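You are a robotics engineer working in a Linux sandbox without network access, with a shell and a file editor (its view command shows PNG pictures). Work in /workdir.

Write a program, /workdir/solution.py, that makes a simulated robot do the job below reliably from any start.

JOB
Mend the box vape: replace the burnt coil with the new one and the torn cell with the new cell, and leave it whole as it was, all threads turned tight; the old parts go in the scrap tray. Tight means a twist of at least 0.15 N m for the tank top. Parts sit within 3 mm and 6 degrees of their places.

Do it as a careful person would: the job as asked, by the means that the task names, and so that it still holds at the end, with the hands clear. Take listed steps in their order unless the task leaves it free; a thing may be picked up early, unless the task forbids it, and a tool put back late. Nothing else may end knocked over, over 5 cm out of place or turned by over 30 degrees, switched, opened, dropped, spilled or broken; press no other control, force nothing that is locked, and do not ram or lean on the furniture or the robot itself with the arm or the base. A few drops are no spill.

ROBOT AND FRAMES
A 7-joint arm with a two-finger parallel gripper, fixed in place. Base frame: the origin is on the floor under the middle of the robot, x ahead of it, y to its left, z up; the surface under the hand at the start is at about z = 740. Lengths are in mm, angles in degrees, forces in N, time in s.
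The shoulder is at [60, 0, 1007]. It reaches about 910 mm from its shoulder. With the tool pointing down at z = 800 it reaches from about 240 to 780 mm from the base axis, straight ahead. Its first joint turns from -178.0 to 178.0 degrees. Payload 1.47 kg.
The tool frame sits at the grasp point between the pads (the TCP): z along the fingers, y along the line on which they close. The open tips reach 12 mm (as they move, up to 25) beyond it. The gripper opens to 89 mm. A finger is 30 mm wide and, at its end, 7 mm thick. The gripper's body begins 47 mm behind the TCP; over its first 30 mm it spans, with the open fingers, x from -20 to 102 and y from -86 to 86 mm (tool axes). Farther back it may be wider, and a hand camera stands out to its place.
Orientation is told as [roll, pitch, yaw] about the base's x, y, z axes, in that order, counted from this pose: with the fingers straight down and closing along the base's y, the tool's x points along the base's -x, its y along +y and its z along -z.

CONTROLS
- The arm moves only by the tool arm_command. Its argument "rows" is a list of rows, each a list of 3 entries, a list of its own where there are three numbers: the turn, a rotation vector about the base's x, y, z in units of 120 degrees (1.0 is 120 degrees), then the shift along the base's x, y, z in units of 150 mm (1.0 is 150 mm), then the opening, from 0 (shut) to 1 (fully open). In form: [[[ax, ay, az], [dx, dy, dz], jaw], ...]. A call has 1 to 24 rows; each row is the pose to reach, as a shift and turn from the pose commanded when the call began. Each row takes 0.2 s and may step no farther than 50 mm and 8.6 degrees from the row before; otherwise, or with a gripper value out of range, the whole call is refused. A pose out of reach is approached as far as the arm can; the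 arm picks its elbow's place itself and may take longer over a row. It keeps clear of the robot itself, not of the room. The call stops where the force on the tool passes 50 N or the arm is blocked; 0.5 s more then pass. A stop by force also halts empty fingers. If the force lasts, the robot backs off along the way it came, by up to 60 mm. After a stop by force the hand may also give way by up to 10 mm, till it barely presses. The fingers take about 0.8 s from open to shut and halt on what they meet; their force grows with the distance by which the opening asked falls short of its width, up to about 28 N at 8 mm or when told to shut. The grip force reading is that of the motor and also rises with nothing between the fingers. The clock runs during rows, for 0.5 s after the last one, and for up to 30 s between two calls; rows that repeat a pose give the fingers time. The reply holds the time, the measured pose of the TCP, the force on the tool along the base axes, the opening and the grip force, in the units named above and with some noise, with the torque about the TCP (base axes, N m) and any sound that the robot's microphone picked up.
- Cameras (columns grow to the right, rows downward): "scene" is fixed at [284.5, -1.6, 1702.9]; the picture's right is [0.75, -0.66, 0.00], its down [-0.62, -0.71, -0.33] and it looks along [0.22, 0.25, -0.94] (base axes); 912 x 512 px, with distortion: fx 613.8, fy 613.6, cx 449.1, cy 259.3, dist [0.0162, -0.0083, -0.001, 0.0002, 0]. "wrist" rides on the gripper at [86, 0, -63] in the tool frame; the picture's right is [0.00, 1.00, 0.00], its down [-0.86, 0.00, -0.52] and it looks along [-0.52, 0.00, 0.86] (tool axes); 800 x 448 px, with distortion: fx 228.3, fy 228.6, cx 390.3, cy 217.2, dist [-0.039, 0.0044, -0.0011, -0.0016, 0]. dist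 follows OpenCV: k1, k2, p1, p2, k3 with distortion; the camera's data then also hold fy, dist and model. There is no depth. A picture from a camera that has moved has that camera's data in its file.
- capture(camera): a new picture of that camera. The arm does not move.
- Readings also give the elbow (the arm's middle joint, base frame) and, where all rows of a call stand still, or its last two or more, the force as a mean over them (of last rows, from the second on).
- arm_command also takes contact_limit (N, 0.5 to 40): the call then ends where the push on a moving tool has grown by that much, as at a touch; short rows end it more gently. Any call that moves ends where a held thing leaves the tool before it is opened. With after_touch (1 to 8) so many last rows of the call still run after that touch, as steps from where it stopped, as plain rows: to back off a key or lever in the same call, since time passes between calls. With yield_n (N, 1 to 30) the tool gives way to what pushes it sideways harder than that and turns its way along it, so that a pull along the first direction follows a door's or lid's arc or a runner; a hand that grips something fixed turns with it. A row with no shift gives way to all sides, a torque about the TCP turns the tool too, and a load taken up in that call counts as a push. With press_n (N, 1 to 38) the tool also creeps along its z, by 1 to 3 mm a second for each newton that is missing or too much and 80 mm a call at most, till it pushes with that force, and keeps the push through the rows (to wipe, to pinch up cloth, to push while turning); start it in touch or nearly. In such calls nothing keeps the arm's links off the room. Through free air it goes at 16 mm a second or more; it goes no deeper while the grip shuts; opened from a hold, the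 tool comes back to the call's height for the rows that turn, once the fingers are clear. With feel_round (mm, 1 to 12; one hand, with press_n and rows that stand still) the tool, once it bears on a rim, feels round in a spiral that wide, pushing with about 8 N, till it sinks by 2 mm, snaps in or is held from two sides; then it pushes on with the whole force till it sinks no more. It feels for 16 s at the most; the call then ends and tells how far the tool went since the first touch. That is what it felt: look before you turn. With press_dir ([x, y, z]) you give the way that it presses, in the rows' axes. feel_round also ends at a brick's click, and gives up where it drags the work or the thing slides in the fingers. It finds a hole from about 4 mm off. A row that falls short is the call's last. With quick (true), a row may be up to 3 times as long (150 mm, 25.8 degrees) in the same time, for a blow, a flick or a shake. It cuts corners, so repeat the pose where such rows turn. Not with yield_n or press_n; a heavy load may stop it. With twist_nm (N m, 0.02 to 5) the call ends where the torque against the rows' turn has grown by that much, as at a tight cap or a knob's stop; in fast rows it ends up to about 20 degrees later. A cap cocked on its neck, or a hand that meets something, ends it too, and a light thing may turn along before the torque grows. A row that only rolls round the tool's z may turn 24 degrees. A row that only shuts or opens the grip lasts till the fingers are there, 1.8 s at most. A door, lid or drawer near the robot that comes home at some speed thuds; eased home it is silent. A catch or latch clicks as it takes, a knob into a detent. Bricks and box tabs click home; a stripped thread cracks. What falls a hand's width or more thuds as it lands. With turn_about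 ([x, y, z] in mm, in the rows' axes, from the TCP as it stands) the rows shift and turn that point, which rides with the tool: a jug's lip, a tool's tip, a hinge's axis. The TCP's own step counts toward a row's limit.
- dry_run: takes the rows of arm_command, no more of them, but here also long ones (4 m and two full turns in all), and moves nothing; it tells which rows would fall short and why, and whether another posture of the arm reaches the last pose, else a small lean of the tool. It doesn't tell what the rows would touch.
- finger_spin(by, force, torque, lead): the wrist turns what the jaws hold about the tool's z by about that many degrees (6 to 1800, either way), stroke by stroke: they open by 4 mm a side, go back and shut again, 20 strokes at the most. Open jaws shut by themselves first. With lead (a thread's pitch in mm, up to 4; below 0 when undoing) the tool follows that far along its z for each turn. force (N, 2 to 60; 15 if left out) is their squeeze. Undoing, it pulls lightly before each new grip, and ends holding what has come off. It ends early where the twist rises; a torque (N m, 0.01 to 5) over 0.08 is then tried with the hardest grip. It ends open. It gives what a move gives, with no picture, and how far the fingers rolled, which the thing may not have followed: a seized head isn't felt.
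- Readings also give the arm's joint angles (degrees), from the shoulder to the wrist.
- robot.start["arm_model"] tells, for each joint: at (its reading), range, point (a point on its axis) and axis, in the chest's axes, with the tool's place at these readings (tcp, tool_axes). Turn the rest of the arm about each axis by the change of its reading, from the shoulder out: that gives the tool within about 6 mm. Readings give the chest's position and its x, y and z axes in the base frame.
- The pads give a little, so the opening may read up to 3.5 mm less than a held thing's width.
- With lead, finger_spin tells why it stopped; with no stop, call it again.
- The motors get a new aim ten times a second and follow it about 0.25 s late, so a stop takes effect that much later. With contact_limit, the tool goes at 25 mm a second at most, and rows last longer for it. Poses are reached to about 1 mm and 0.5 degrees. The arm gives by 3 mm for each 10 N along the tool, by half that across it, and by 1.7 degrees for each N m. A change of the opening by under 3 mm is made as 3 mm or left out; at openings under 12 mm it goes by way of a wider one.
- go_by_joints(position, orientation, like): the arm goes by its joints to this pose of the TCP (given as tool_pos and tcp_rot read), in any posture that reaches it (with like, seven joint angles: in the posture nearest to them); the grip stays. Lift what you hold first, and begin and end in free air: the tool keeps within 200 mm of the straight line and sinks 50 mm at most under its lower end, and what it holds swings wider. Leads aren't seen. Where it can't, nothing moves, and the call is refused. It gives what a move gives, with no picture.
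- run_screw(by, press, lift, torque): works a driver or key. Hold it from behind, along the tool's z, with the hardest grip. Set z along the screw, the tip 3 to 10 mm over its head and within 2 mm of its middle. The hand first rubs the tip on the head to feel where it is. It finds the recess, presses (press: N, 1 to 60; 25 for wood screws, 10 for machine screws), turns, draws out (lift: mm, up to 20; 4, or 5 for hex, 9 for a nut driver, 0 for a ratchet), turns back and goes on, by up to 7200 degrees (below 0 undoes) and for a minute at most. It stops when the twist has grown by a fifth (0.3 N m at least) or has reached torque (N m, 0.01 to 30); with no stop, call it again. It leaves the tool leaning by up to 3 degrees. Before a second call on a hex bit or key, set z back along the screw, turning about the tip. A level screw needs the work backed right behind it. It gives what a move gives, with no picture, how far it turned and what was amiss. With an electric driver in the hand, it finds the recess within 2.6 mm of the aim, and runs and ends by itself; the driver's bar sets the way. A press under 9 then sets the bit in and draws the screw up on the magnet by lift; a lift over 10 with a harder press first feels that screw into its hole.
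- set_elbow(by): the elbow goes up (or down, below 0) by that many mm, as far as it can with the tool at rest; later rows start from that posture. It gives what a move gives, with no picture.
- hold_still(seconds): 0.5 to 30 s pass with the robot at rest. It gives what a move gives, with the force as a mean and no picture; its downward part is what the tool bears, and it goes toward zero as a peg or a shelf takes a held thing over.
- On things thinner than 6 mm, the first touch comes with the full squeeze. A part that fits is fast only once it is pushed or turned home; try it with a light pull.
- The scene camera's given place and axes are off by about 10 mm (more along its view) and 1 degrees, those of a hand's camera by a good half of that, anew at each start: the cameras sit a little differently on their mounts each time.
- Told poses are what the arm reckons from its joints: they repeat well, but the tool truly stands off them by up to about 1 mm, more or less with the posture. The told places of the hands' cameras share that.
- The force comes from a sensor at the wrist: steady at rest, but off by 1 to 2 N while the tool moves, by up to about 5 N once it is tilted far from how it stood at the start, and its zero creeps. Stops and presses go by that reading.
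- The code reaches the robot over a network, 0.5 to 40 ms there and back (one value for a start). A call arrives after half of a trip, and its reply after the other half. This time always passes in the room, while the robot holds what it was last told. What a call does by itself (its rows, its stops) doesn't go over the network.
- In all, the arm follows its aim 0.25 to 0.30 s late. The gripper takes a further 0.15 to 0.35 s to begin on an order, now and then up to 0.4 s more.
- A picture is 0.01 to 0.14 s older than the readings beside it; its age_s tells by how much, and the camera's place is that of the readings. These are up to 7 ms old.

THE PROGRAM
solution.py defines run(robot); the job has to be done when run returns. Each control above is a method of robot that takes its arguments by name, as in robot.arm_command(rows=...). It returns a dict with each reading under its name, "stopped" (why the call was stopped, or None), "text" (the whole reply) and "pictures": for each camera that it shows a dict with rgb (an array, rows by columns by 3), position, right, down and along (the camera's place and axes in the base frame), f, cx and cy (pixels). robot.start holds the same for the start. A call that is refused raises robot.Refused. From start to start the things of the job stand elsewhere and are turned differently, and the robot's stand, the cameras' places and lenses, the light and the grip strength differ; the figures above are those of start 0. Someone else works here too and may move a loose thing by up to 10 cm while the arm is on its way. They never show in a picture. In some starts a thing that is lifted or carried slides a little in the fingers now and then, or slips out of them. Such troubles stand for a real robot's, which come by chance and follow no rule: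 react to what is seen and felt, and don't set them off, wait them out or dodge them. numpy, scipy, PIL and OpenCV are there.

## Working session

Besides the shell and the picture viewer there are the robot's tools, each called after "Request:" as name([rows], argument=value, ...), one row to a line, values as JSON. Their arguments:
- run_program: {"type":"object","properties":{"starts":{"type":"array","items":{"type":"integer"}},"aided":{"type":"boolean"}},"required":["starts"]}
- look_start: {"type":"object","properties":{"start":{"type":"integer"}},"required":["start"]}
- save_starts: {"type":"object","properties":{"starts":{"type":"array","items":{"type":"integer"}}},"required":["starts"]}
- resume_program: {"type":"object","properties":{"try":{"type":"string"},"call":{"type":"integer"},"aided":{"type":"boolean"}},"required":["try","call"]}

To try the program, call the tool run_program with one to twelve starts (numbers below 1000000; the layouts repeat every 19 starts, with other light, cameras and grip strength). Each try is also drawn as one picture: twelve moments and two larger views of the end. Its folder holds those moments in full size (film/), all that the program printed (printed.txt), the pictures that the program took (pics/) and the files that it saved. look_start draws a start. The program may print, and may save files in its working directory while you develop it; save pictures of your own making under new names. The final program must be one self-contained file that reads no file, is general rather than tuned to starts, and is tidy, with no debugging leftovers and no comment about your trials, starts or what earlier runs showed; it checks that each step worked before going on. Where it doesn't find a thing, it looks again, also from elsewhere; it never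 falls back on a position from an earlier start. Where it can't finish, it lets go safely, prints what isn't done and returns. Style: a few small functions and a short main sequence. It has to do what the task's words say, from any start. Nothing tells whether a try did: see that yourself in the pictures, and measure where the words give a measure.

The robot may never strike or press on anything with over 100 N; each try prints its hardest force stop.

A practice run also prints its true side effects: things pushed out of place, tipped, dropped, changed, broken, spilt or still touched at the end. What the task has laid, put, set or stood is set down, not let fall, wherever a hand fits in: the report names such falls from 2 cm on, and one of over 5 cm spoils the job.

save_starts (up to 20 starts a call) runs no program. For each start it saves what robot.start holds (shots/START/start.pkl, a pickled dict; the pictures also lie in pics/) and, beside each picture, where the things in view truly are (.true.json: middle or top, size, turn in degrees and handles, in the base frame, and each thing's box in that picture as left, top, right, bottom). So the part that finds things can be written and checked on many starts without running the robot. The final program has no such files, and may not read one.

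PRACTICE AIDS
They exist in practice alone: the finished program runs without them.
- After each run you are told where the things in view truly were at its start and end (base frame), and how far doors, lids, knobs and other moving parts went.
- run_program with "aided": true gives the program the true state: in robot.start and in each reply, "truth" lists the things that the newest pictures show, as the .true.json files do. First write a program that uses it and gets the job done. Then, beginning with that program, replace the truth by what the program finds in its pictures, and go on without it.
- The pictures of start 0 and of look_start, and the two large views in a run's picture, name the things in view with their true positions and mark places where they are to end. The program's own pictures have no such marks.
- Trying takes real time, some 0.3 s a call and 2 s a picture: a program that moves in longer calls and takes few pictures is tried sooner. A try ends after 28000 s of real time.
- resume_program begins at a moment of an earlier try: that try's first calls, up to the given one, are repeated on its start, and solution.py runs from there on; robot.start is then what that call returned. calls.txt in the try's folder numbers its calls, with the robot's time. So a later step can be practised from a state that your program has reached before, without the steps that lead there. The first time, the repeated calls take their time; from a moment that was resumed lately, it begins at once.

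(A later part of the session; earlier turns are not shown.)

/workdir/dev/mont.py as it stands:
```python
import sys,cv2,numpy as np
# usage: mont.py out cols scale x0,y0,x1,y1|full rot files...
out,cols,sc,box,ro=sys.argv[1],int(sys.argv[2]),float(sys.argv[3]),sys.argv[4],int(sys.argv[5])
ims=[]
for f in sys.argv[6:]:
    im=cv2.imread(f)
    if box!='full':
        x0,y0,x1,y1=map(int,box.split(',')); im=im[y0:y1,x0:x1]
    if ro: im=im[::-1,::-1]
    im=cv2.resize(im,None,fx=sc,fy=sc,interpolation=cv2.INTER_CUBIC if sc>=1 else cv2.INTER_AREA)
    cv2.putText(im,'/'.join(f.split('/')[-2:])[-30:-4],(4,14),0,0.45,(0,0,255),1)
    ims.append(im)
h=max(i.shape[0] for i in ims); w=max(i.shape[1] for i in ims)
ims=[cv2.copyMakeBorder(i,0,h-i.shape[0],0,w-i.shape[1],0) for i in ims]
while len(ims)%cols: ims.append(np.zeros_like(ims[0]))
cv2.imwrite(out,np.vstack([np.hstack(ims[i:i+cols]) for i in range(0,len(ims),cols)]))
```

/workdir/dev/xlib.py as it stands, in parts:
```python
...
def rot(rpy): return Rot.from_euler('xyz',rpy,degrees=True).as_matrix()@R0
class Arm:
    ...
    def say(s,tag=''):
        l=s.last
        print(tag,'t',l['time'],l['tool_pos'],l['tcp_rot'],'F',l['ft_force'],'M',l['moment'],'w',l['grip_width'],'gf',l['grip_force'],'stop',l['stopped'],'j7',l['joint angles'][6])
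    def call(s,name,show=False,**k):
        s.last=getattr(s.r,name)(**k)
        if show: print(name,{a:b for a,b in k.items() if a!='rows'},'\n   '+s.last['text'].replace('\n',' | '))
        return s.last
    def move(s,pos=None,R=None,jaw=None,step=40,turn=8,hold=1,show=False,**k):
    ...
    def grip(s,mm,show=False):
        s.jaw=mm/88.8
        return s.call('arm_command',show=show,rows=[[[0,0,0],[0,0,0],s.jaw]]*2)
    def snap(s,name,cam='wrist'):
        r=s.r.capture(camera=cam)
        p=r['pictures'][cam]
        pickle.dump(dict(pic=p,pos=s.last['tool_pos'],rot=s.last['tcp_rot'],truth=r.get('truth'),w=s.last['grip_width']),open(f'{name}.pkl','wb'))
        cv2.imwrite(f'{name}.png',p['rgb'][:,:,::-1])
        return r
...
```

View /workdir/pics/t1.png

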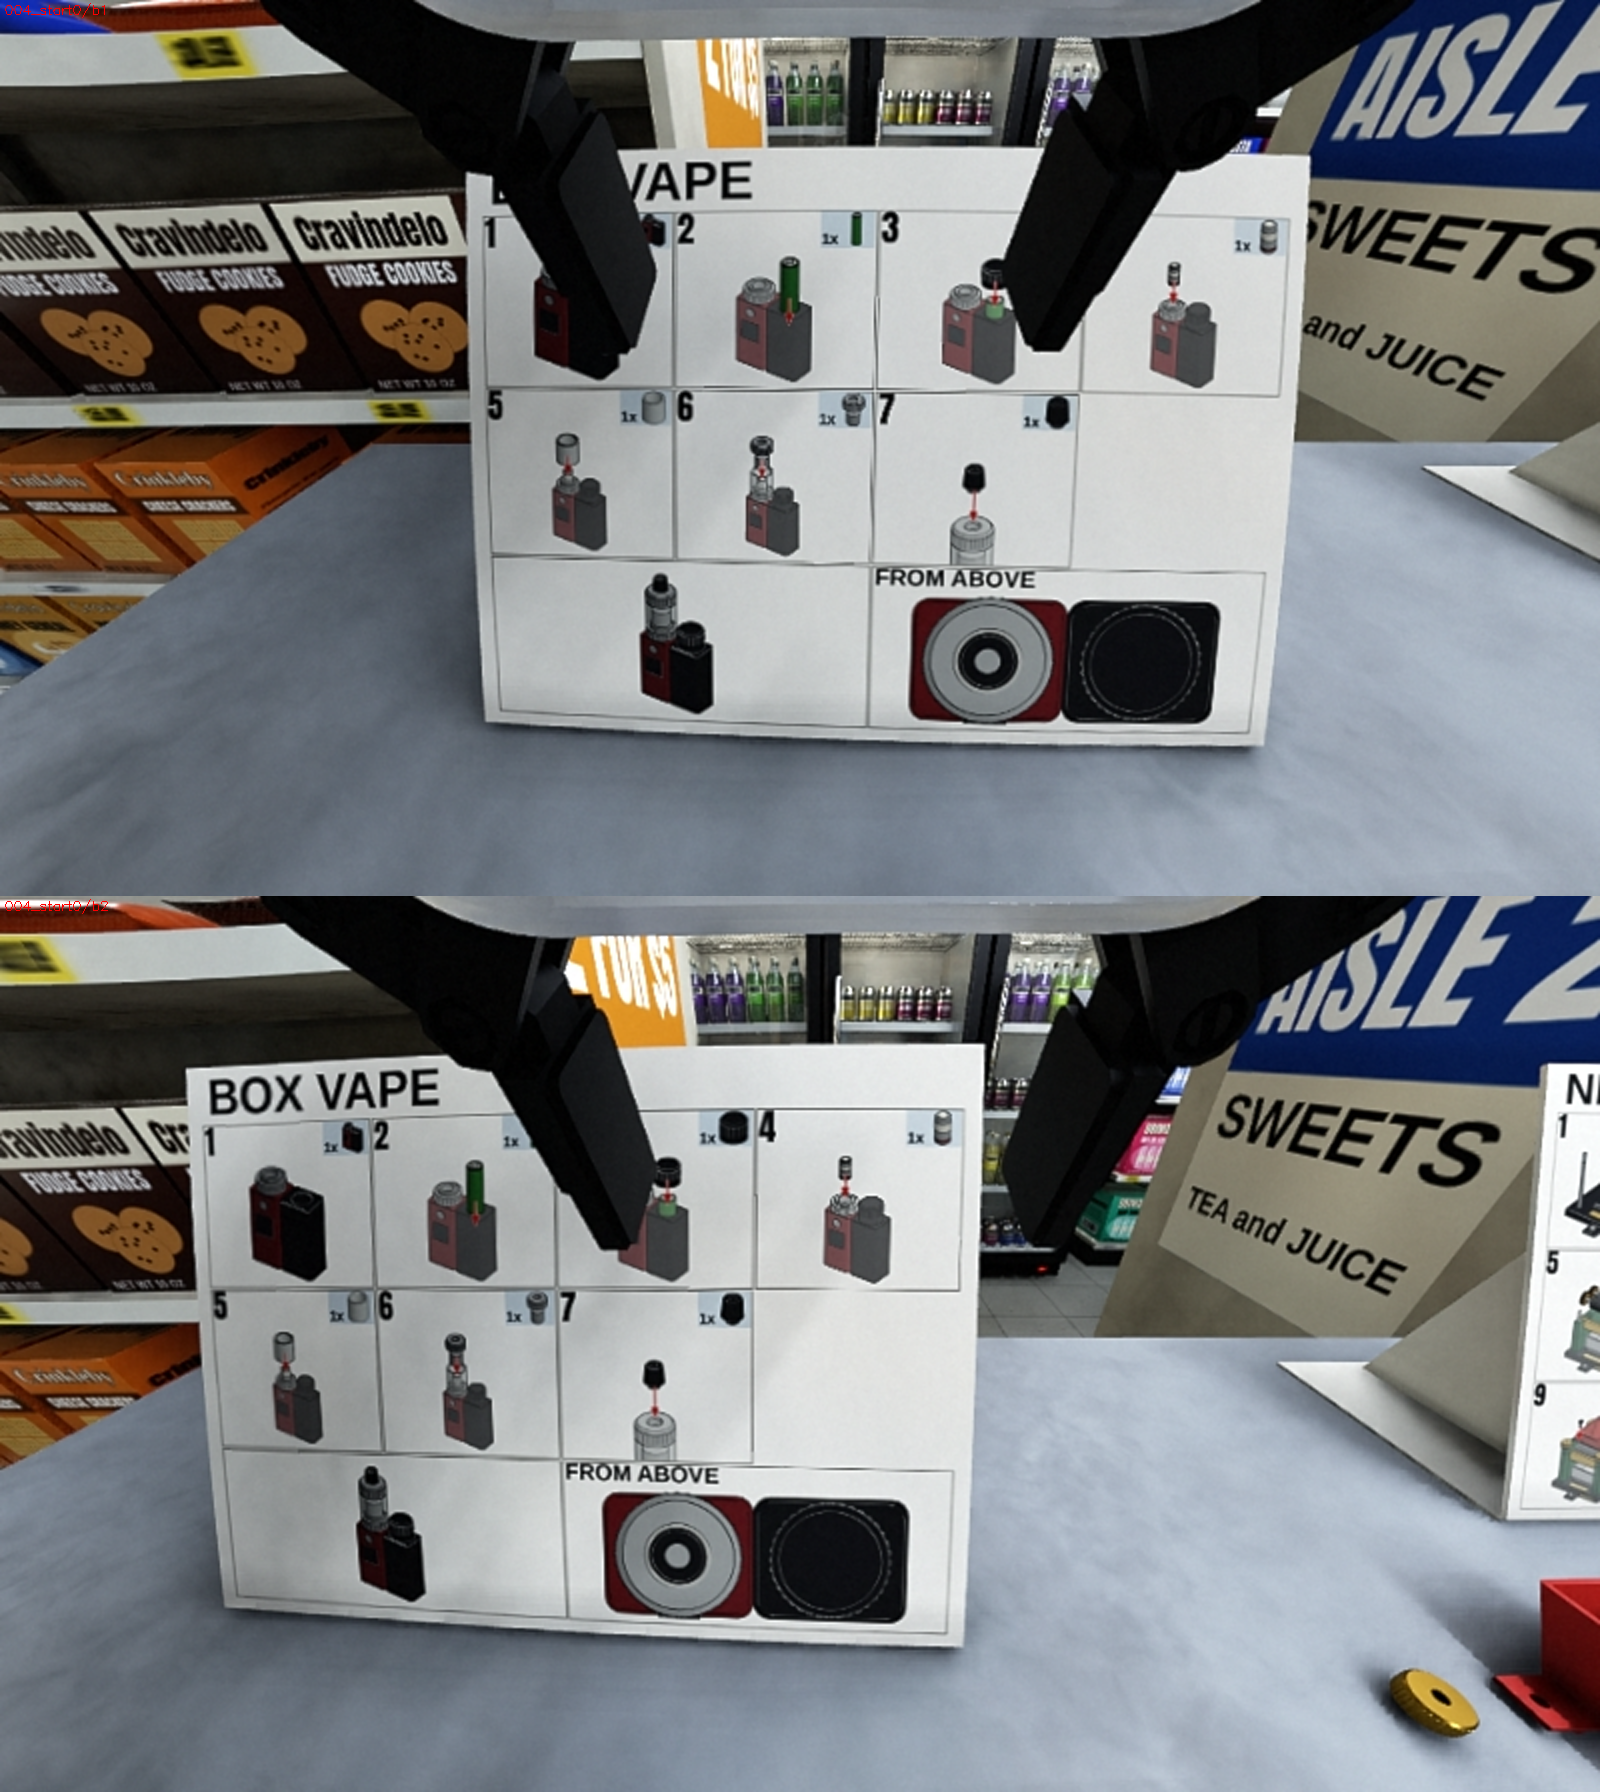

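View /workdir/pics/t2.png

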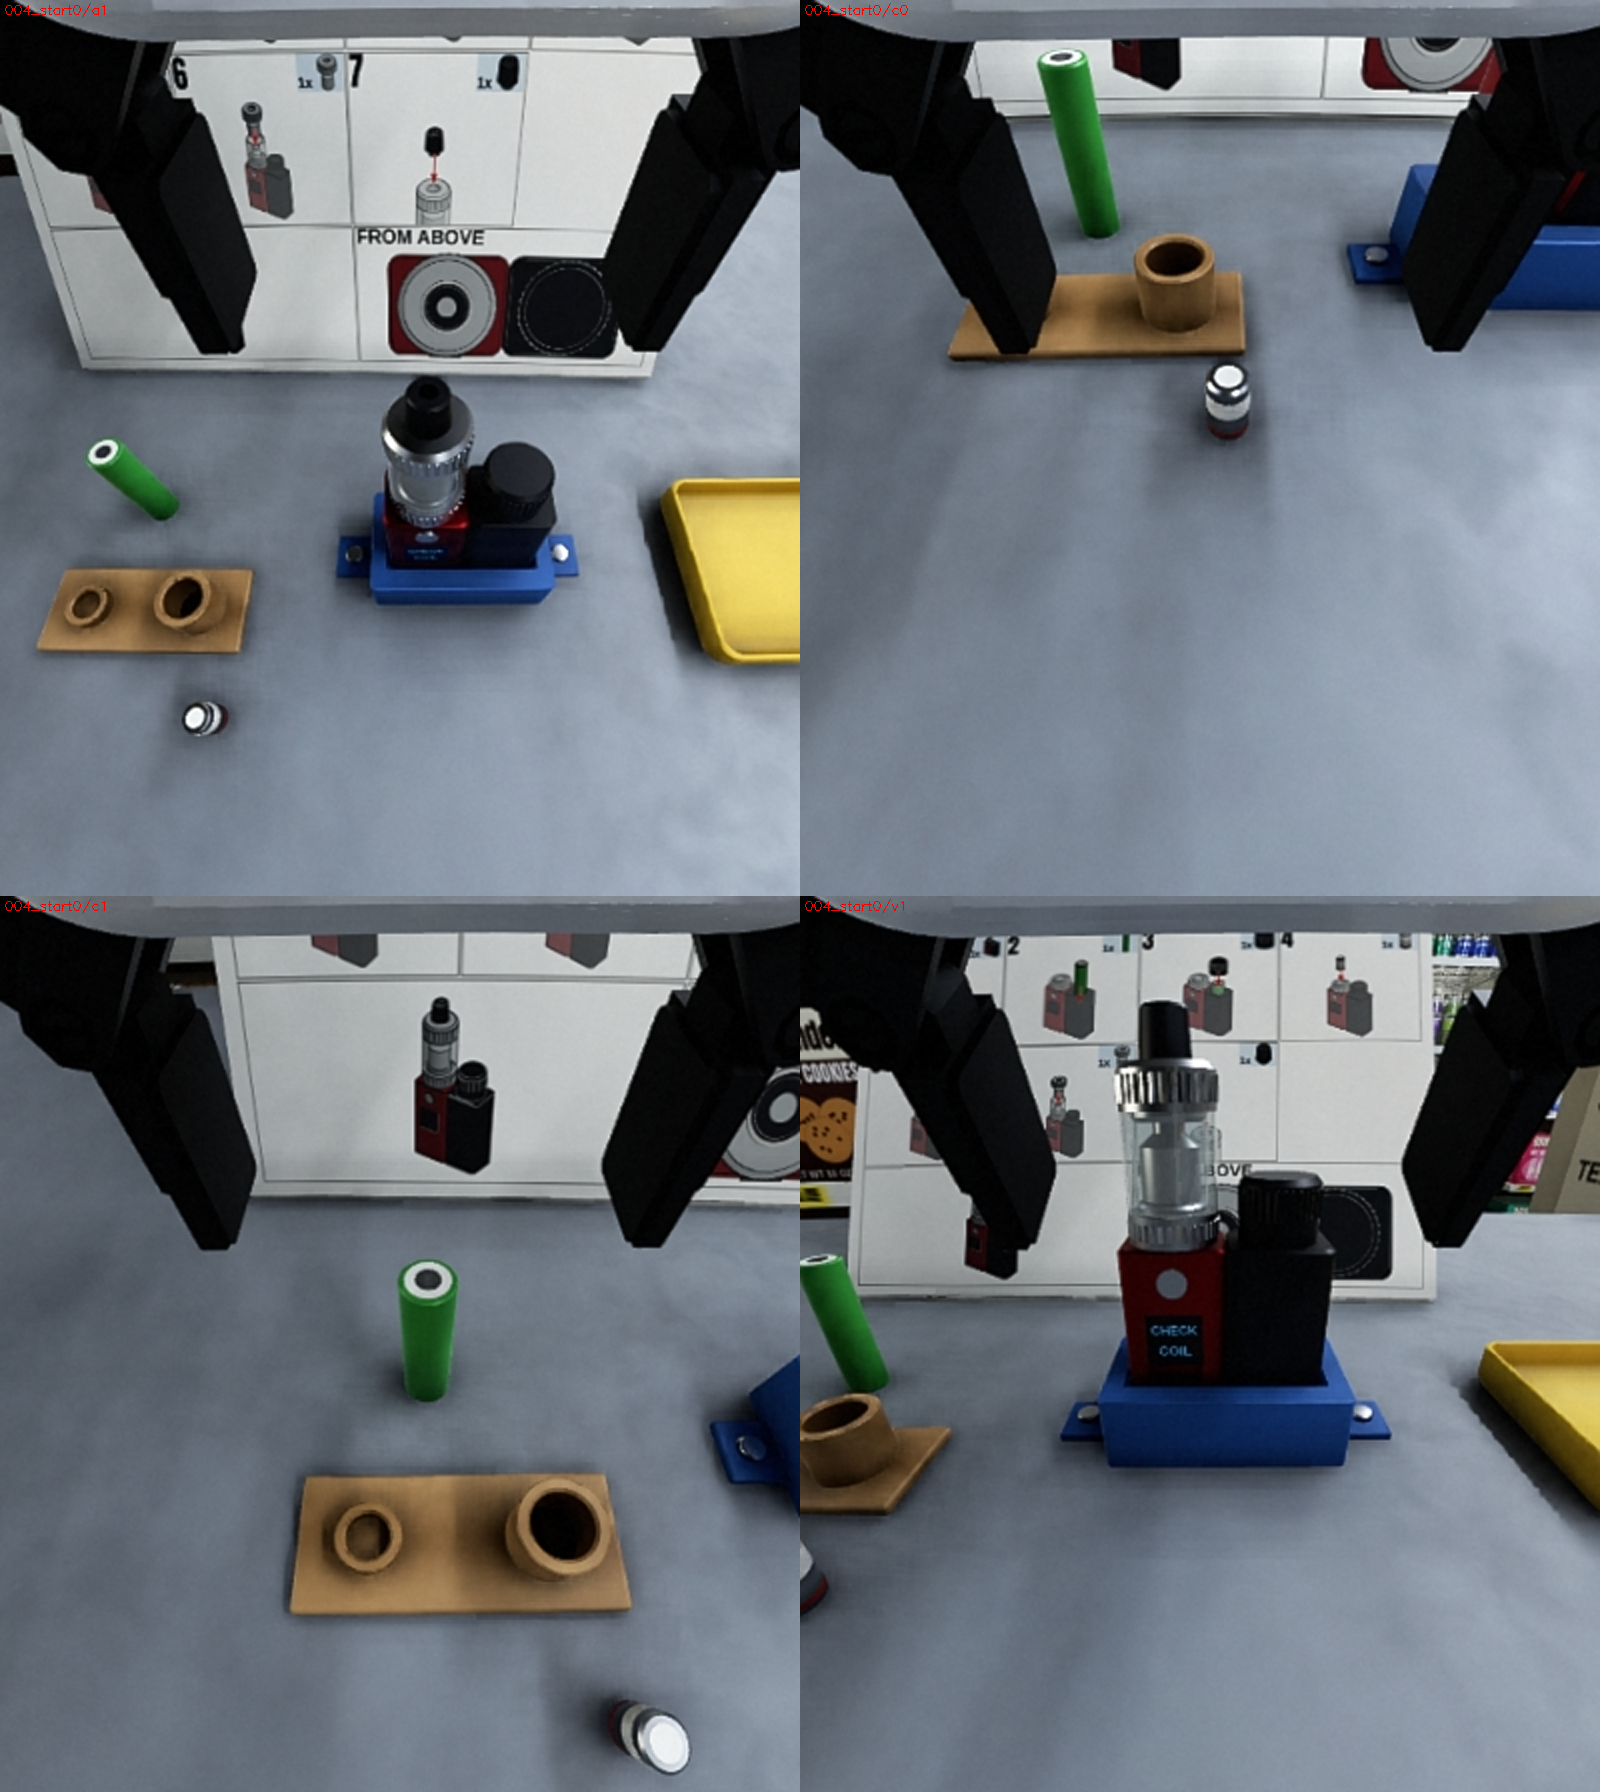

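```bash
cd /workdir/dev; cat > e2.py <<'E'
def tr(a,names=('tank top','drip tip','tank glass','cell cap','box vape'),r=None):
    r=r or a.last
    for t in r['truth']:
        if names is None or t['name'] in names: print('    T',t['name'],t.get('centre'),t.get('size'),t.get('yaw'),t.get('tilt'),t.get('foot_top_z'))
def run(robot):
    a=Arm(robot)
    Y=rot([0,0,-90])
    a.move([420,100,900],Y); a.say()
    for w in (88.8,60,45,36,30,22,18,13,0):
        a.move([420,100,772],Y,jaw=w/88.8,hold=5)
        a.move([420,100,745],Y,step=1.5,contact_limit=3,hold=0); a.say(f'touch {w}')
        a.call('hold_still',seconds=0.5); a.say('   ')
        a.move([420,100,772],Y)
    a.move([420,100,950],Y,jaw=0.6)
    a.move([570,193,950],Y); a.snap('a0')
    a.move([570,193,885],Y,jaw=45/88.8); a.say(); a.snap('a1')
    a.grip(0,True); a.snap('a2')
    a.call('finger_spin',show=True,by=-360,lead=-1.0,force=25); r=a.snap('a3'); tr(a,None,r)
E
cat xlib.py e2.py > ../solution.py
```

```text
(no output)
```

Request:
run_program(starts=[0], aided=true)

```text
start 0: the program ran to its end; ended at 99 s after 46 calls; force stops 0; side effects: none; picture: runs/005_start0/film.png
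truly, at the start (base frame, mm): new coil middle [487.0, 297.0, 752.0], turned 45.0 degrees; tank glass middle [570.0, 193.0, 845.0], turned -90.0 degrees; new cell middle [602.0, 354.0, 772.0], turned 128.0 degrees; tank top middle [570.0, 193.0, 853.0], turned -90.0 degrees; drip tip middle [570.0, 193.0, 878.0], turned -90.0 degrees; cell cap middle [570.0, 157.0, 831.0], turned -90.0 degrees; scrap top [560.0, -15.0, 744.0], turned -90.0 degrees; box vape middle [570.0, 175.0, 790.0], turned -90.0 degrees; spares holder middle [540.0, 345.0, 753.0], turned -90.0 degrees
truly, at the end (base frame, mm): new coil middle [487.0, 297.0, 752.0], turned 45.0 degrees; tank glass middle [570.0, 193.0, 845.0], turned -89.0 degrees; new cell middle [602.0, 354.0, 772.0], turned 128.0 degrees; tank top middle [570.0, 193.0, 854.0], turned -89.0 degrees; drip tip middle [570.0, 193.0, 878.0], turned -89.0 degrees; scrap top [560.0, -15.0, 744.0], turned -90.0 degrees; box vape middle [570.0, 175.0, 790.0], turned -89.0 degrees; spares holder middle [540.0, 345.0, 753.0], turned -90.0 degrees; vape leaflet middle [805.0, 236.0, 873.0], turned -92.0 degrees; scrap tray middle [560.0, -15.0, 750.0], turned -90.0 degrees; thumb nut middle [550.0, -190.0, 747.0], turned -90.0 degrees; thumb nut middle [610.0, -190.0, 747.0], turned -90.0 degrees; thumb nut middle [490.0, -190.0, 747.0], turned -90.0 degrees; thumb nut middle [670.0, -190.0, 747.0], turned -90.0 degrees
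ked; the commanded pose now lies on the row's line, as far along as the tool got j7 -76.5
    t 56.0 [419.4, 99.6, 764.7] [-0.2, -0.1, -89.8] F [-0.7, -0.1, 0.5] M [0.02, -0.11, -0.01] w 0.0 gf 22.7 stop None j7 -76.5
 t 61.6 [569.3, 192.2, 885.4] [-0.2, -0.1, -90.4] F [-0.6, -0.1, 0.1] M [0.02, -0.09, 0.01] w 44.8 gf 0.2 stop None j7 -70.4
arm_command {} 
   time: 63.6 | tool_pos: [569.4, 192.2, 885.8] | tcp_rot: [-0.1, -0.1, -90.4] | ft_force: [-0.2, 0.0, 0.8] | mean force: [-0.14, -0.13, 0.28] | moment: [0.01, -0.04, 0.0] | grip_width: 30.5 | grip_force: 27.5 | joint angles: [25.5, 19.0, -5.4, 106.3, 2.1, 54.9, -70.4] | elbow: [193.0, 57.8, 1266.9] | joints allow a turn about the tool's z of: [280.0, -110.0] | chest position: [0.2, -0.1, 1006.9] | chest axes: [[1.0, 0.0, 0.0], [0.0, 1.0, 0.0], [0.0, 0.0, 1.0]]
finger_spin {'by': -360, 'lead': -1.0, 'force': 25} 
   time: 98.9 | tool_pos: [569.9, 193.5, 887.2] | tcp_rot: [-0.5, -0.3, -89.8] | ft_force: [-0.4, -0.4, 0.5] | mean force: [-0.5, -0.23, 0.26] | moment: [0.05, -0.06, 0.0] | grip_width: 45.1 | grip_force: 0.1 | joint angles: [16.4, 19.3, 5.0, 105.5, -2.1, 55.8, -68.0] | elbow: [198.9, 46.1, 1266.1] | chest position: [0.2, -0.1, 1006.9] | chest axes: [[1.0, 0.0, 0.0], [0.0, 1.0, 0.0], [0.0, 0.0, 1.0]] | fingers rolled: -360.0 | strokes: 4
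    T new coil [487.0, 297.0, 752.0] [13.0, 13.0, 24.0] 45.0 0 [740.0, 764.0]
    T tank glass [570.0, 193.0, 845.0] [30.0, 30.0, 30.0] -89.0 0 [830.0, 860.0]
    T new cell [602.0, 354.0, 772.0] [18.0, 18.0, 65.0] 128.0 0 [740.0, 805.0]
    T tank top [570.0, 193.0, 854.0] [30.0, 30.0, 40.0] -89.0 0 [834.0, 874.0]
    T drip tip [570.0, 193.0, 878.0] [16.0, 16.0, 19.0] -89.0 0 [869.0, 888.0]
    T cell cap [570.0, 157.0, 831.0] [28.0, 28.0, 21.0] -89.0 0 [820.0, 841.0]
    T scrap None [124.0, 94.0] -90.0 None None
    T box vape [570.0, 175.0, 790.0] [72.0, 30.0, 85.0] -89.0 0 [748.0, 833.0]
    T spares holder [540.0, 345.0, 753.0] [110.0, 45.0, 27.0] -90.0 0 [740.0, 767.0]
    T vape leaflet [805.0, 236.0, 873.0] [420.0, 193.0, 265.0] -92.0 0 [740.0, 1005.0]
    T scrap tray [560.0, -15.0, 750.0] [130.0, 100.0, 20.0] -90.0 0 [740.0, 760.0]
    T thumb nut [550.0, -190.0, 747.0] [25.0, 25.0, 14.0] -90.0 0 [740.0, 754.0]
    T thumb nut [610.0, -190.0, 747.0] [25.0, 25.0, 14.0] -90.0 0 [740.0, 754.0]
    T thumb nut [490.0, -190.0, 747.0] [25.0, 25.0, 14.0] -90.0 0 [740.0, 754.0]
    T thumb nut [670.0, -190.0, 747.0] [25.0, 25.0, 14.0] -90.0 0 [740.0, 754.0]
```

```bash
cd /workdir; R=runs/005_start0; head -20 $R/printed.txt | cut -c1-330; python3 dev/mont.py pics/t2.png 2 2 200,0,600,448 1 $R/a0.png $R/a1.png $R/a2.png $R/a3.png
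```

```text
 t 3.2 [419.8, 99.8, 900.0] [-0.2, 0.0, -89.8] F [0.0, 0.2, 0.2] M [-0.03, 0.01, -0.01] w 88.8 gf 0.0 stop None j7 -72.2
STOP stopped in row 15: the force on the tool changed by as much as was asked; the commanded pose now lies on the row's line, as far along as the tool got
touch 88.8 t 9.0 [420.0, 100.0, 752.4] [0.2, -0.1, -90.2] F [-0.3, -0.3, 0.6] M [0.05, -0.04, 0.0] w 88.8 gf 0.0 stop stopped in row 15: the force on the tool changed by as much as was asked; the commanded pose now lies on the row's line, as far along as the tool got j7 -77.1
    t 10.1 [420.0, 100.0, 752.5] [0.2, -0.1, -90.2] F [-0.4, -0.3, 0.5] M [0.05, -0.06, 0.01] w 88.8 gf 0.1 stop None j7 -77.1
STOP stopped in row 9: the force on the tool changed by as much as was asked; the commanded pose now lies on the row's line, as far along as the tool got
touch 60 t 15.1 [420.4, 100.3, 761.3] [0.2, -0.1, -90.2] F [-0.3, 0.2, 0.5] M [0.0, -0.04, 0.0] w 59.9 gf 0.1 stop stopped in row 9: the force on the tool changed by as much as was asked; the commanded pose now lies on the row's line, as far along as the tool got j7 -76.4
    t 16.2 [420.4, 100.3, 761.3] [0.2, -0.1, -90.2] F [-0.2, 0.1, 0.4] M [-0.02, -0.03, 0.0] w 59.9 gf 0.0 stop None j7 -76.3
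STOP stopped in row 8: the force on the tool changed by as much as was asked; the commanded pose now lies on the row's line, as far along as the tool got
touch 45 t 21.0 [420.5, 100.1, 763.5] [0.2, -0.1, -90.2] F [-0.8, 0.4, 1.0] M [-0.04, -0.08, 0.0] w 44.8 gf 0.5 stop stopped in row 8: the force on the tool changed by as much as was asked; the commanded pose now lies on the row's line, as far along as the tool got j7 -76.2
    t 22.0 [420.5, 100.1, 763.6] [0.2, -0.1, -90.2] F [-0.8, 0.7, 0.6] M [-0.09, -0.08, 0.0] w 44.8 gf 0.2 stop None j7 -76.2
STOP stopped in row 7: the force on the tool changed by as much as was asked; the commanded pose now lies on the row's line, as far along as the tool got
touch 36 t 26.6 [420.3, 100.0, 764.8] [0.1, -0.1, -90.2] F [-0.6, 0.1, 0.4] M [-0.01, -0.08, 0.0] w 35.9 gf 0.0 stop stopped in row 7: the force on the tool changed by as much as was asked; the commanded pose now lies on the row's line, as far along as the tool got j7 -76.1
    t 27.7 [420.4, 100.0, 764.9] [0.2, -0.1, -90.2] F [-0.5, -0.1, 0.6] M [0.01, -0.07, 0.0] w 35.9 gf 0.1 stop None j7 -76.1
STOP stopped in row 7: the force on the tool changed by as much as was asked; the commanded pose now lies on the row's line, as far along as the tool got
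touch 30 t 32.3 [420.0, 100.6, 765.2] [0.0, 0.1, -89.8] F [-0.7, -0.1, 0.6] M [0.04, -0.09, 0.0] w 30.0 gf 0.0 stop stopped in row 7: the force on the tool changed by as much as was asked; the commanded pose now lies on the row's line, as far along as the tool got j7 -76.7
    t 33.3 [420.0, 100.6, 765.2] [0.0, 0.1, -89.9] F [-0.4, 0.1, 0.5] M [0.0, -0.06, 0.01] w 30.0 gf 0.1 stop None j7 -76.8
STOP stopped in row 7: the force on the tool changed by as much as was asked; the commanded pose now lies on the row's line, as far along as the tool got
touch 22 t 37.9 [420.2, 99.9, 765.5] [-0.2, -0.1, -90.1] F [-0.3, -0.2, 0.7] M [0.02, -0.02, 0.0] w 21.9 gf 0.0 stop stopped in row 7: the force on the tool changed by as much as was asked; the commanded pose now lies on the row's line, as far along as the tool got j7 -76.2
    t 39.0 [420.2, 99.9, 765.5] [-0.2, -0.1, -90.1] F [-0.4, 0.1, 0.7] M [0.01, -0.04, 0.0] w 21.9 gf 0.0 stop None j7 -76.2
STOP stopped in row 7: the force on the tool changed by as much as was asked; the commanded pose now lies on the row's line, as far along as the tool got
```

View /workdir/pics/t2.png

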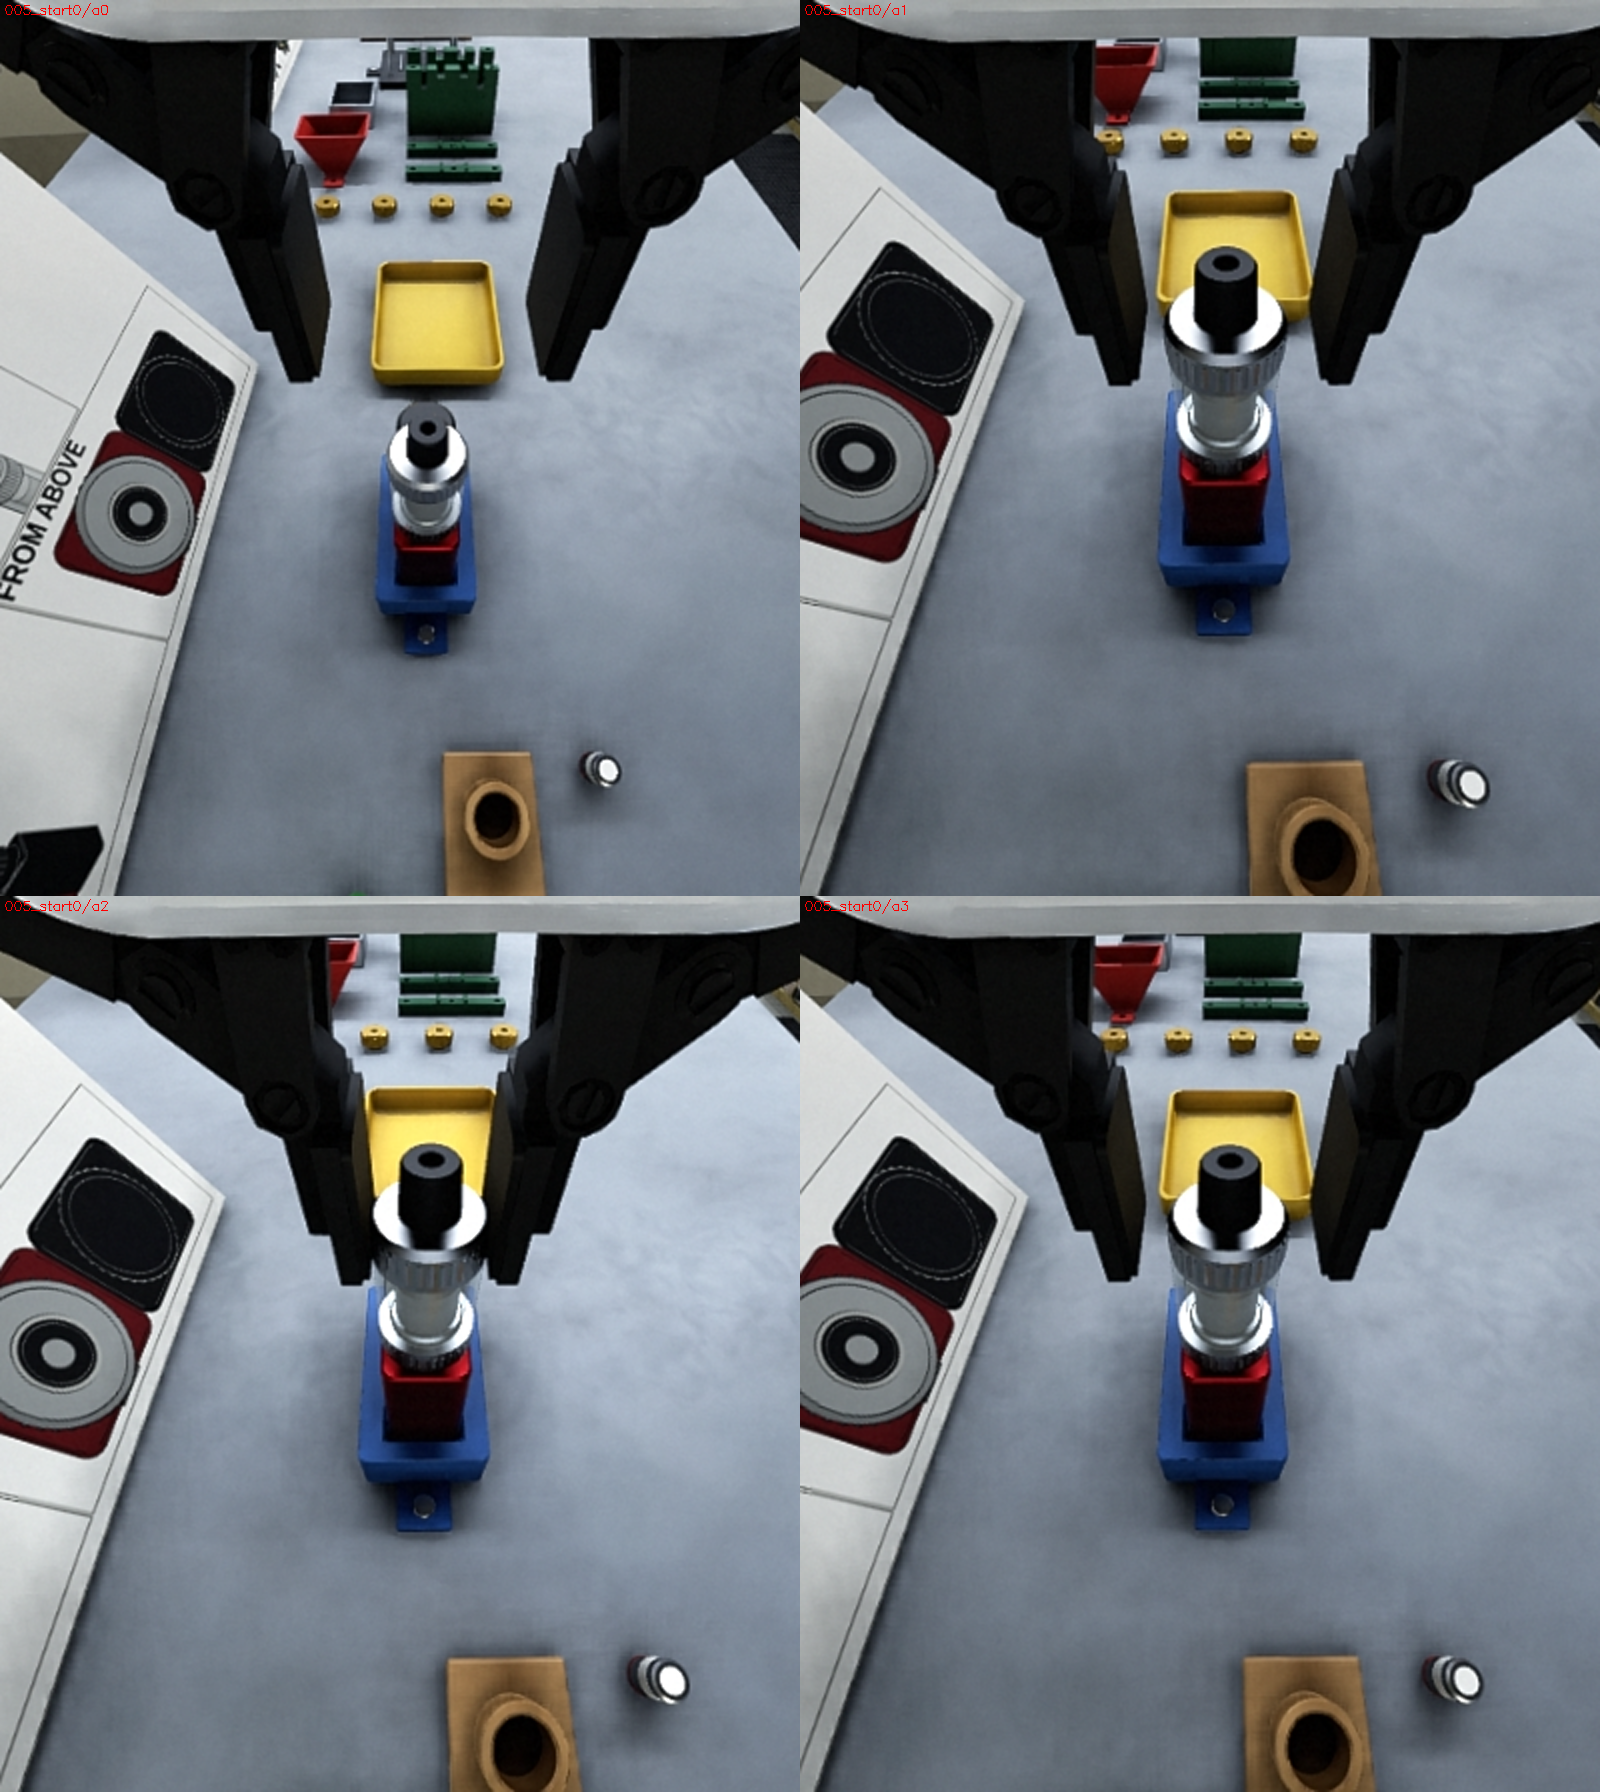

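```bash
cd /workdir/dev; cat >> xlib.py <<'E'
def tr(a,names=('tank top','drip tip','tank glass','cell cap','box vape','new coil','new cell','burnt coil','torn cell'),r=None):
    r=r or a.last
    for t in r['truth']:
        if names is None or t['name'] in names: print('    T',t['name'],t.get('centre'),t.get('size'),t.get('yaw'),t.get('tilt'),t.get('foot_top_z'))
def brief(a):
    keep=[l for l in a.last['text'].split('\n') if not l.startswith(('chest','elbow','joint','truth'))]
    print('  ',' | '.join(keep))
E
cat > e3.py <<'E'
def run(robot):
    robot.start=dict(robot.start)
    a=Arm(robot) if 'tool_pos' in robot.start else None
    if a is None:
        robot.start=robot.hold_still(seconds=0.5); a=Arm(robot)
    Y=rot([0,0,-90])
    for i in range(6):
        a.call('finger_spin',by=-360,lead=-1.0,force=25); brief(a); tr(a,('tank top','tank glass','box vape'))
        if a.last['grip_width']<33: break
    a.jaw=0
    a.snap('a0')
    a.move(a.pos+[0,0,50],step=5); brief(a); r=a.snap('a1'); tr(a,None,r)
E
cat xlib.py e3.py > ../solution.py
```

```text
(no output)
```

Request:
resume_program(try="runs/005_start0", call=45, aided=true)

```text
start 0: the program ran to its end; ended at 211 s after 6 calls; force stops 0; side effects: vp top is still touched; picture: runs/006_start0/film.png
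truly, at the start (base frame, mm): new coil middle [487.0, 297.0, 752.0], turned 45.0 degrees; tank glass middle [570.0, 193.0, 845.0], turned -90.0 degrees; new cell middle [602.0, 354.0, 772.0], turned 128.0 degrees; tank top middle [570.0, 193.0, 853.0], turned -90.0 degrees; drip tip middle [570.0, 193.0, 878.0], turned -90.0 degrees; cell cap middle [570.0, 157.0, 831.0], turned -90.0 degrees; scrap top [560.0, -15.0, 744.0], turned -90.0 degrees; box vape middle [570.0, 175.0, 790.0], turned -90.0 degrees; spares holder middle [540.0, 345.0, 753.0], turned -90.0 degrees
truly, at the end (base frame, mm): new coil middle [487.0, 297.0, 752.0], turned 45.0 degrees; tank glass middle [570.0, 193.0, 845.0], turned -87.0 degrees; new cell middle [602.0, 354.0, 772.0], turned 128.0 degrees; tank top middle [570.0, 193.0, 911.0], turned -126.0 degrees; drip tip middle [570.0, 193.0, 935.0], turned -126.0 degrees; cell cap middle [571.0, 156.0, 831.0], turned -90.0 degrees; burnt coil middle [570.0, 193.0, 837.0], turned -85.0 degrees; scrap top [560.0, -15.0, 744.0], turned -90.0 degrees; box vape middle [570.0, 174.0, 790.0], turned -90.0 degrees; spares holder middle [540.0, 345.0, 753.0], turned -90.0 degrees; vape leaflet middle [805.0, 236.0, 873.0], turned -92.0 degrees; scrap tray middle [560.0, -15.0, 750.0], turned -90.0 degrees; thumb nut middle [550.0, -190.0, 747.0], turned -90.0 degrees; thumb nut middle [610.0, -190.0, 747.0], turned -90.0 degrees; thumb nut middle [490.0, -190.0, 747.0], turned -90.0 degrees; thumb nut middle [670.0, -190.0, 747.0], turned -90.0 degrees
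pe [570.0, 175.0, 790.0] [72.0, 30.0, 85.0] -89.0 0 [748.0, 833.0]
   time: 173.7 | tool_pos: [570.7, 193.7, 889.6] | tcp_rot: [0.2, -0.8, -88.9] | ft_force: [0.0, -0.1, 0.7] | mean force: [-0.25, -0.03, 0.32] | moment: [0.03, 0.0, 0.0] | grip_width: 45.1 | grip_force: 0.0 | fingers rolled: -360.0 | strokes: 4
    T tank glass [570.0, 193.0, 845.0] [30.0, 30.0, 30.0] -89.0 0 [830.0, 860.0]
    T tank top [570.0, 193.0, 855.0] [30.0, 30.0, 40.0] -89.0 0 [835.0, 875.0]
    T box vape [570.0, 175.0, 790.0] [72.0, 30.0, 85.0] -89.0 0 [748.0, 833.0]
   time: 208.2 | tool_pos: [569.5, 193.3, 896.2] | tcp_rot: [-0.6, 0.5, 31.1] | ft_force: [0.0, -0.2, 0.1] | moment: [0.03, 0.0, -0.01] | grip_width: 30.5 | grip_force: 27.8 | fingers rolled: -360.0 | strokes: 5 | stopped: it has come off its thread and is still held
    T tank glass [570.0, 193.0, 845.0] [30.0, 30.0, 30.0] -87.0 0 [830.0, 860.0]
    T tank top [570.0, 193.0, 861.0] [30.0, 30.0, 40.0] -124.0 1 [840.0, 881.0]
    T box vape [570.0, 174.0, 790.0] [72.0, 30.0, 85.0] -90.0 0 [748.0, 833.0]
   time: 211.0 | tool_pos: [569.9, 193.3, 946.4] | tcp_rot: [-0.6, 0.5, 31.1] | ft_force: [-0.2, -0.2, -0.2] | moment: [0.02, -0.03, -0.01] | grip_width: 30.5 | grip_force: 28.1
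    T new coil [487.0, 297.0, 752.0] [13.0, 13.0, 24.0] 45.0 0 [740.0, 764.0]
    T tank glass [570.0, 193.0, 845.0] [30.0, 30.0, 30.0] -87.0 0 [830.0, 860.0]
    T new cell [602.0, 354.0, 772.0] [18.0, 18.0, 65.0] 128.0 0 [740.0, 805.0]
    T tank top [570.0, 193.0, 911.0] [30.0, 30.0, 40.0] -126.0 1 [890.0, 931.0]
    T drip tip [570.0, 193.0, 935.0] [16.0, 16.0, 19.0] -126.0 1 [926.0, 945.0]
    T cell cap [571.0, 156.0, 831.0] [28.0, 28.0, 21.0] -90.0 0 [820.0, 841.0]
    T burnt coil [570.0, 193.0, 837.0] [13.0, 13.0, 24.0] -85.0 0 [825.0, 849.0]
    T scrap None [124.0, 94.0] -90.0 None None
    T box vape [570.0, 174.0, 790.0] [72.0, 30.0, 85.0] -90.0 0 [748.0, 833.0]
    T spares holder [540.0, 345.0, 753.0] [110.0, 45.0, 27.0] -90.0 0 [740.0, 767.0]
    T vape leaflet [805.0, 236.0, 873.0] [420.0, 193.0, 265.0] -92.0 0 [740.0, 1005.0]
    T scrap tray [560.0, -15.0, 750.0] [130.0, 100.0, 20.0] -90.0 0 [740.0, 760.0]
    T thumb nut [550.0, -190.0, 747.0] [25.0, 25.0, 14.0] -90.0 0 [740.0, 754.0]
    T thumb nut [610.0, -190.0, 747.0] [25.0, 25.0, 14.0] -90.0 0 [740.0, 754.0]
    T thumb nut [490.0, -190.0, 747.0] [25.0, 25.0, 14.0] -90.0 0 [740.0, 754.0]
    T thumb nut [670.0, -190.0, 747.0] [25.0, 25.0, 14.0] -90.0 0 [740.0, 754.0]
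```

```bash
cd /workdir; R=runs/006_start0; head -8 $R/printed.txt | cut -c1-330; cat $R/calls.txt | tail -8; python3 dev/mont.py pics/t2.png 2 3 280,100,500,400 1 $R/a0.png $R/a1.png
```

```text
   time: 134.6 | tool_pos: [571.6, 193.4, 888.0] | tcp_rot: [-0.5, -0.7, -89.4] | ft_force: [-0.3, -0.1, 0.0] | mean force: [-0.4, -0.16, -0.02] | moment: [0.01, -0.05, 0.0] | grip_width: 45.1 | grip_force: 0.1 | fingers rolled: -360.0 | strokes: 4
    T tank glass [570.0, 193.0, 845.0] [30.0, 30.0, 30.0] -89.0 0 [830.0, 860.0]
    T tank top [570.0, 193.0, 854.0] [30.0, 30.0, 40.0] -89.0 0 [834.0, 874.0]
    T box vape [570.0, 175.0, 790.0] [72.0, 30.0, 85.0] -89.0 0 [748.0, 833.0]
   time: 173.7 | tool_pos: [570.7, 193.7, 889.6] | tcp_rot: [0.2, -0.8, -88.9] | ft_force: [0.0, -0.1, 0.7] | mean force: [-0.25, -0.03, 0.32] | moment: [0.03, 0.0, 0.0] | grip_width: 45.1 | grip_force: 0.0 | fingers rolled: -360.0 | strokes: 4
    T tank glass [570.0, 193.0, 845.0] [30.0, 30.0, 30.0] -89.0 0 [830.0, 860.0]
    T tank top [570.0, 193.0, 855.0] [30.0, 30.0, 40.0] -89.0 0 [835.0, 875.0]
    T box vape [570.0, 175.0, 790.0] [72.0, 30.0, 85.0] -89.0 0 [748.0, 833.0]
44 63.6 s capture
45 98.9 s finger_spin
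46 134.6 s finger_spin
47 173.7 s finger_spin
48 208.2 s finger_spin
49 208.2 s capture
50 211.0 s arm_command
51 211.1 s capture
```

View /workdir/pics/t2.png

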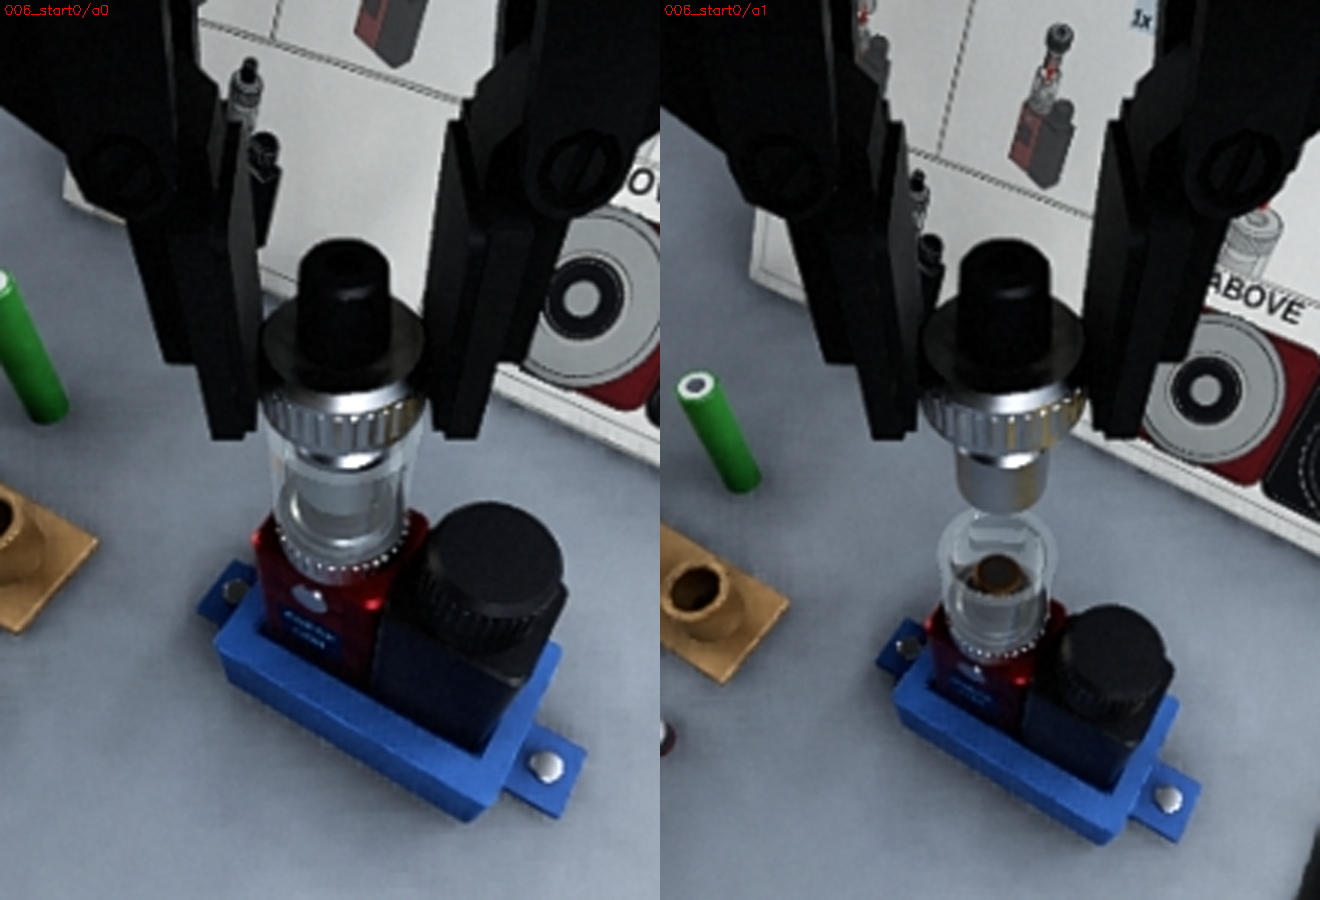

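```bash
cd /workdir/dev; cat >> xlib.py <<'E'
def begin(robot):
    if 'tool_pos' not in robot.start: robot.start=robot.hold_still(seconds=0.5)
    return Arm(robot)
def go(a,pos,R,**k):
    a.move(pos,R,**k); a.move(pos,R,**k)
E
cat > e4.py <<'E'
def run(robot):
    a=begin(robot); a.jaw=0
    Y=rot([0,0,-90])
    a.move([450,190,946],Y); a.move([450,190,800],Y); a.snap('a0')
    a.move([450,190,785],Y,step=1,contact_limit=2,hold=0); brief(a)
    a.grip(45); a.move([450,190,900],Y); r=a.snap('a1'); tr(a,('tank top',),r)
    a.move([570,193,920],Y); a.snap('a2'); go(a,[570,193,868],Y); 
    a.grip(0); brief(a); a.snap('a3')
    for i in range(8):
        a.move(a.pos+[0,0,1.5],Y); brief(a); tr(a,('tank glass','box vape'))
    a.move([570,193,920],Y); r=a.snap('a4'); tr(a,r=r)
    a.move([450,120,920],Y); a.move([450,120,783],Y)
    a.move([450,120,770],Y,step=1,contact_limit=2,hold=0); brief(a)
    a.grip(45); a.move([450,120,820],Y); r=a.snap('a5'); a.move([450,120,900],Y); tr(a,('tank glass',),r)
    a.move([570,193,900],Y); a.snap('a6')
    a.move([540,180,870],rot([0,-20,0]),jaw=1); a.snap('a7'); a.move([570,193,900],Y,jaw=0.3)
    go(a,[570,193,862],Y); a.grip(0); brief(a); a.snap('a8')
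    for i in range(3):
        a.move(a.pos+[0,0,1.0],Y); brief(a); tr(a,('burnt coil','box vape'))
E
cat xlib.py e4.py > ../solution.py
```

```text
(no output)
```

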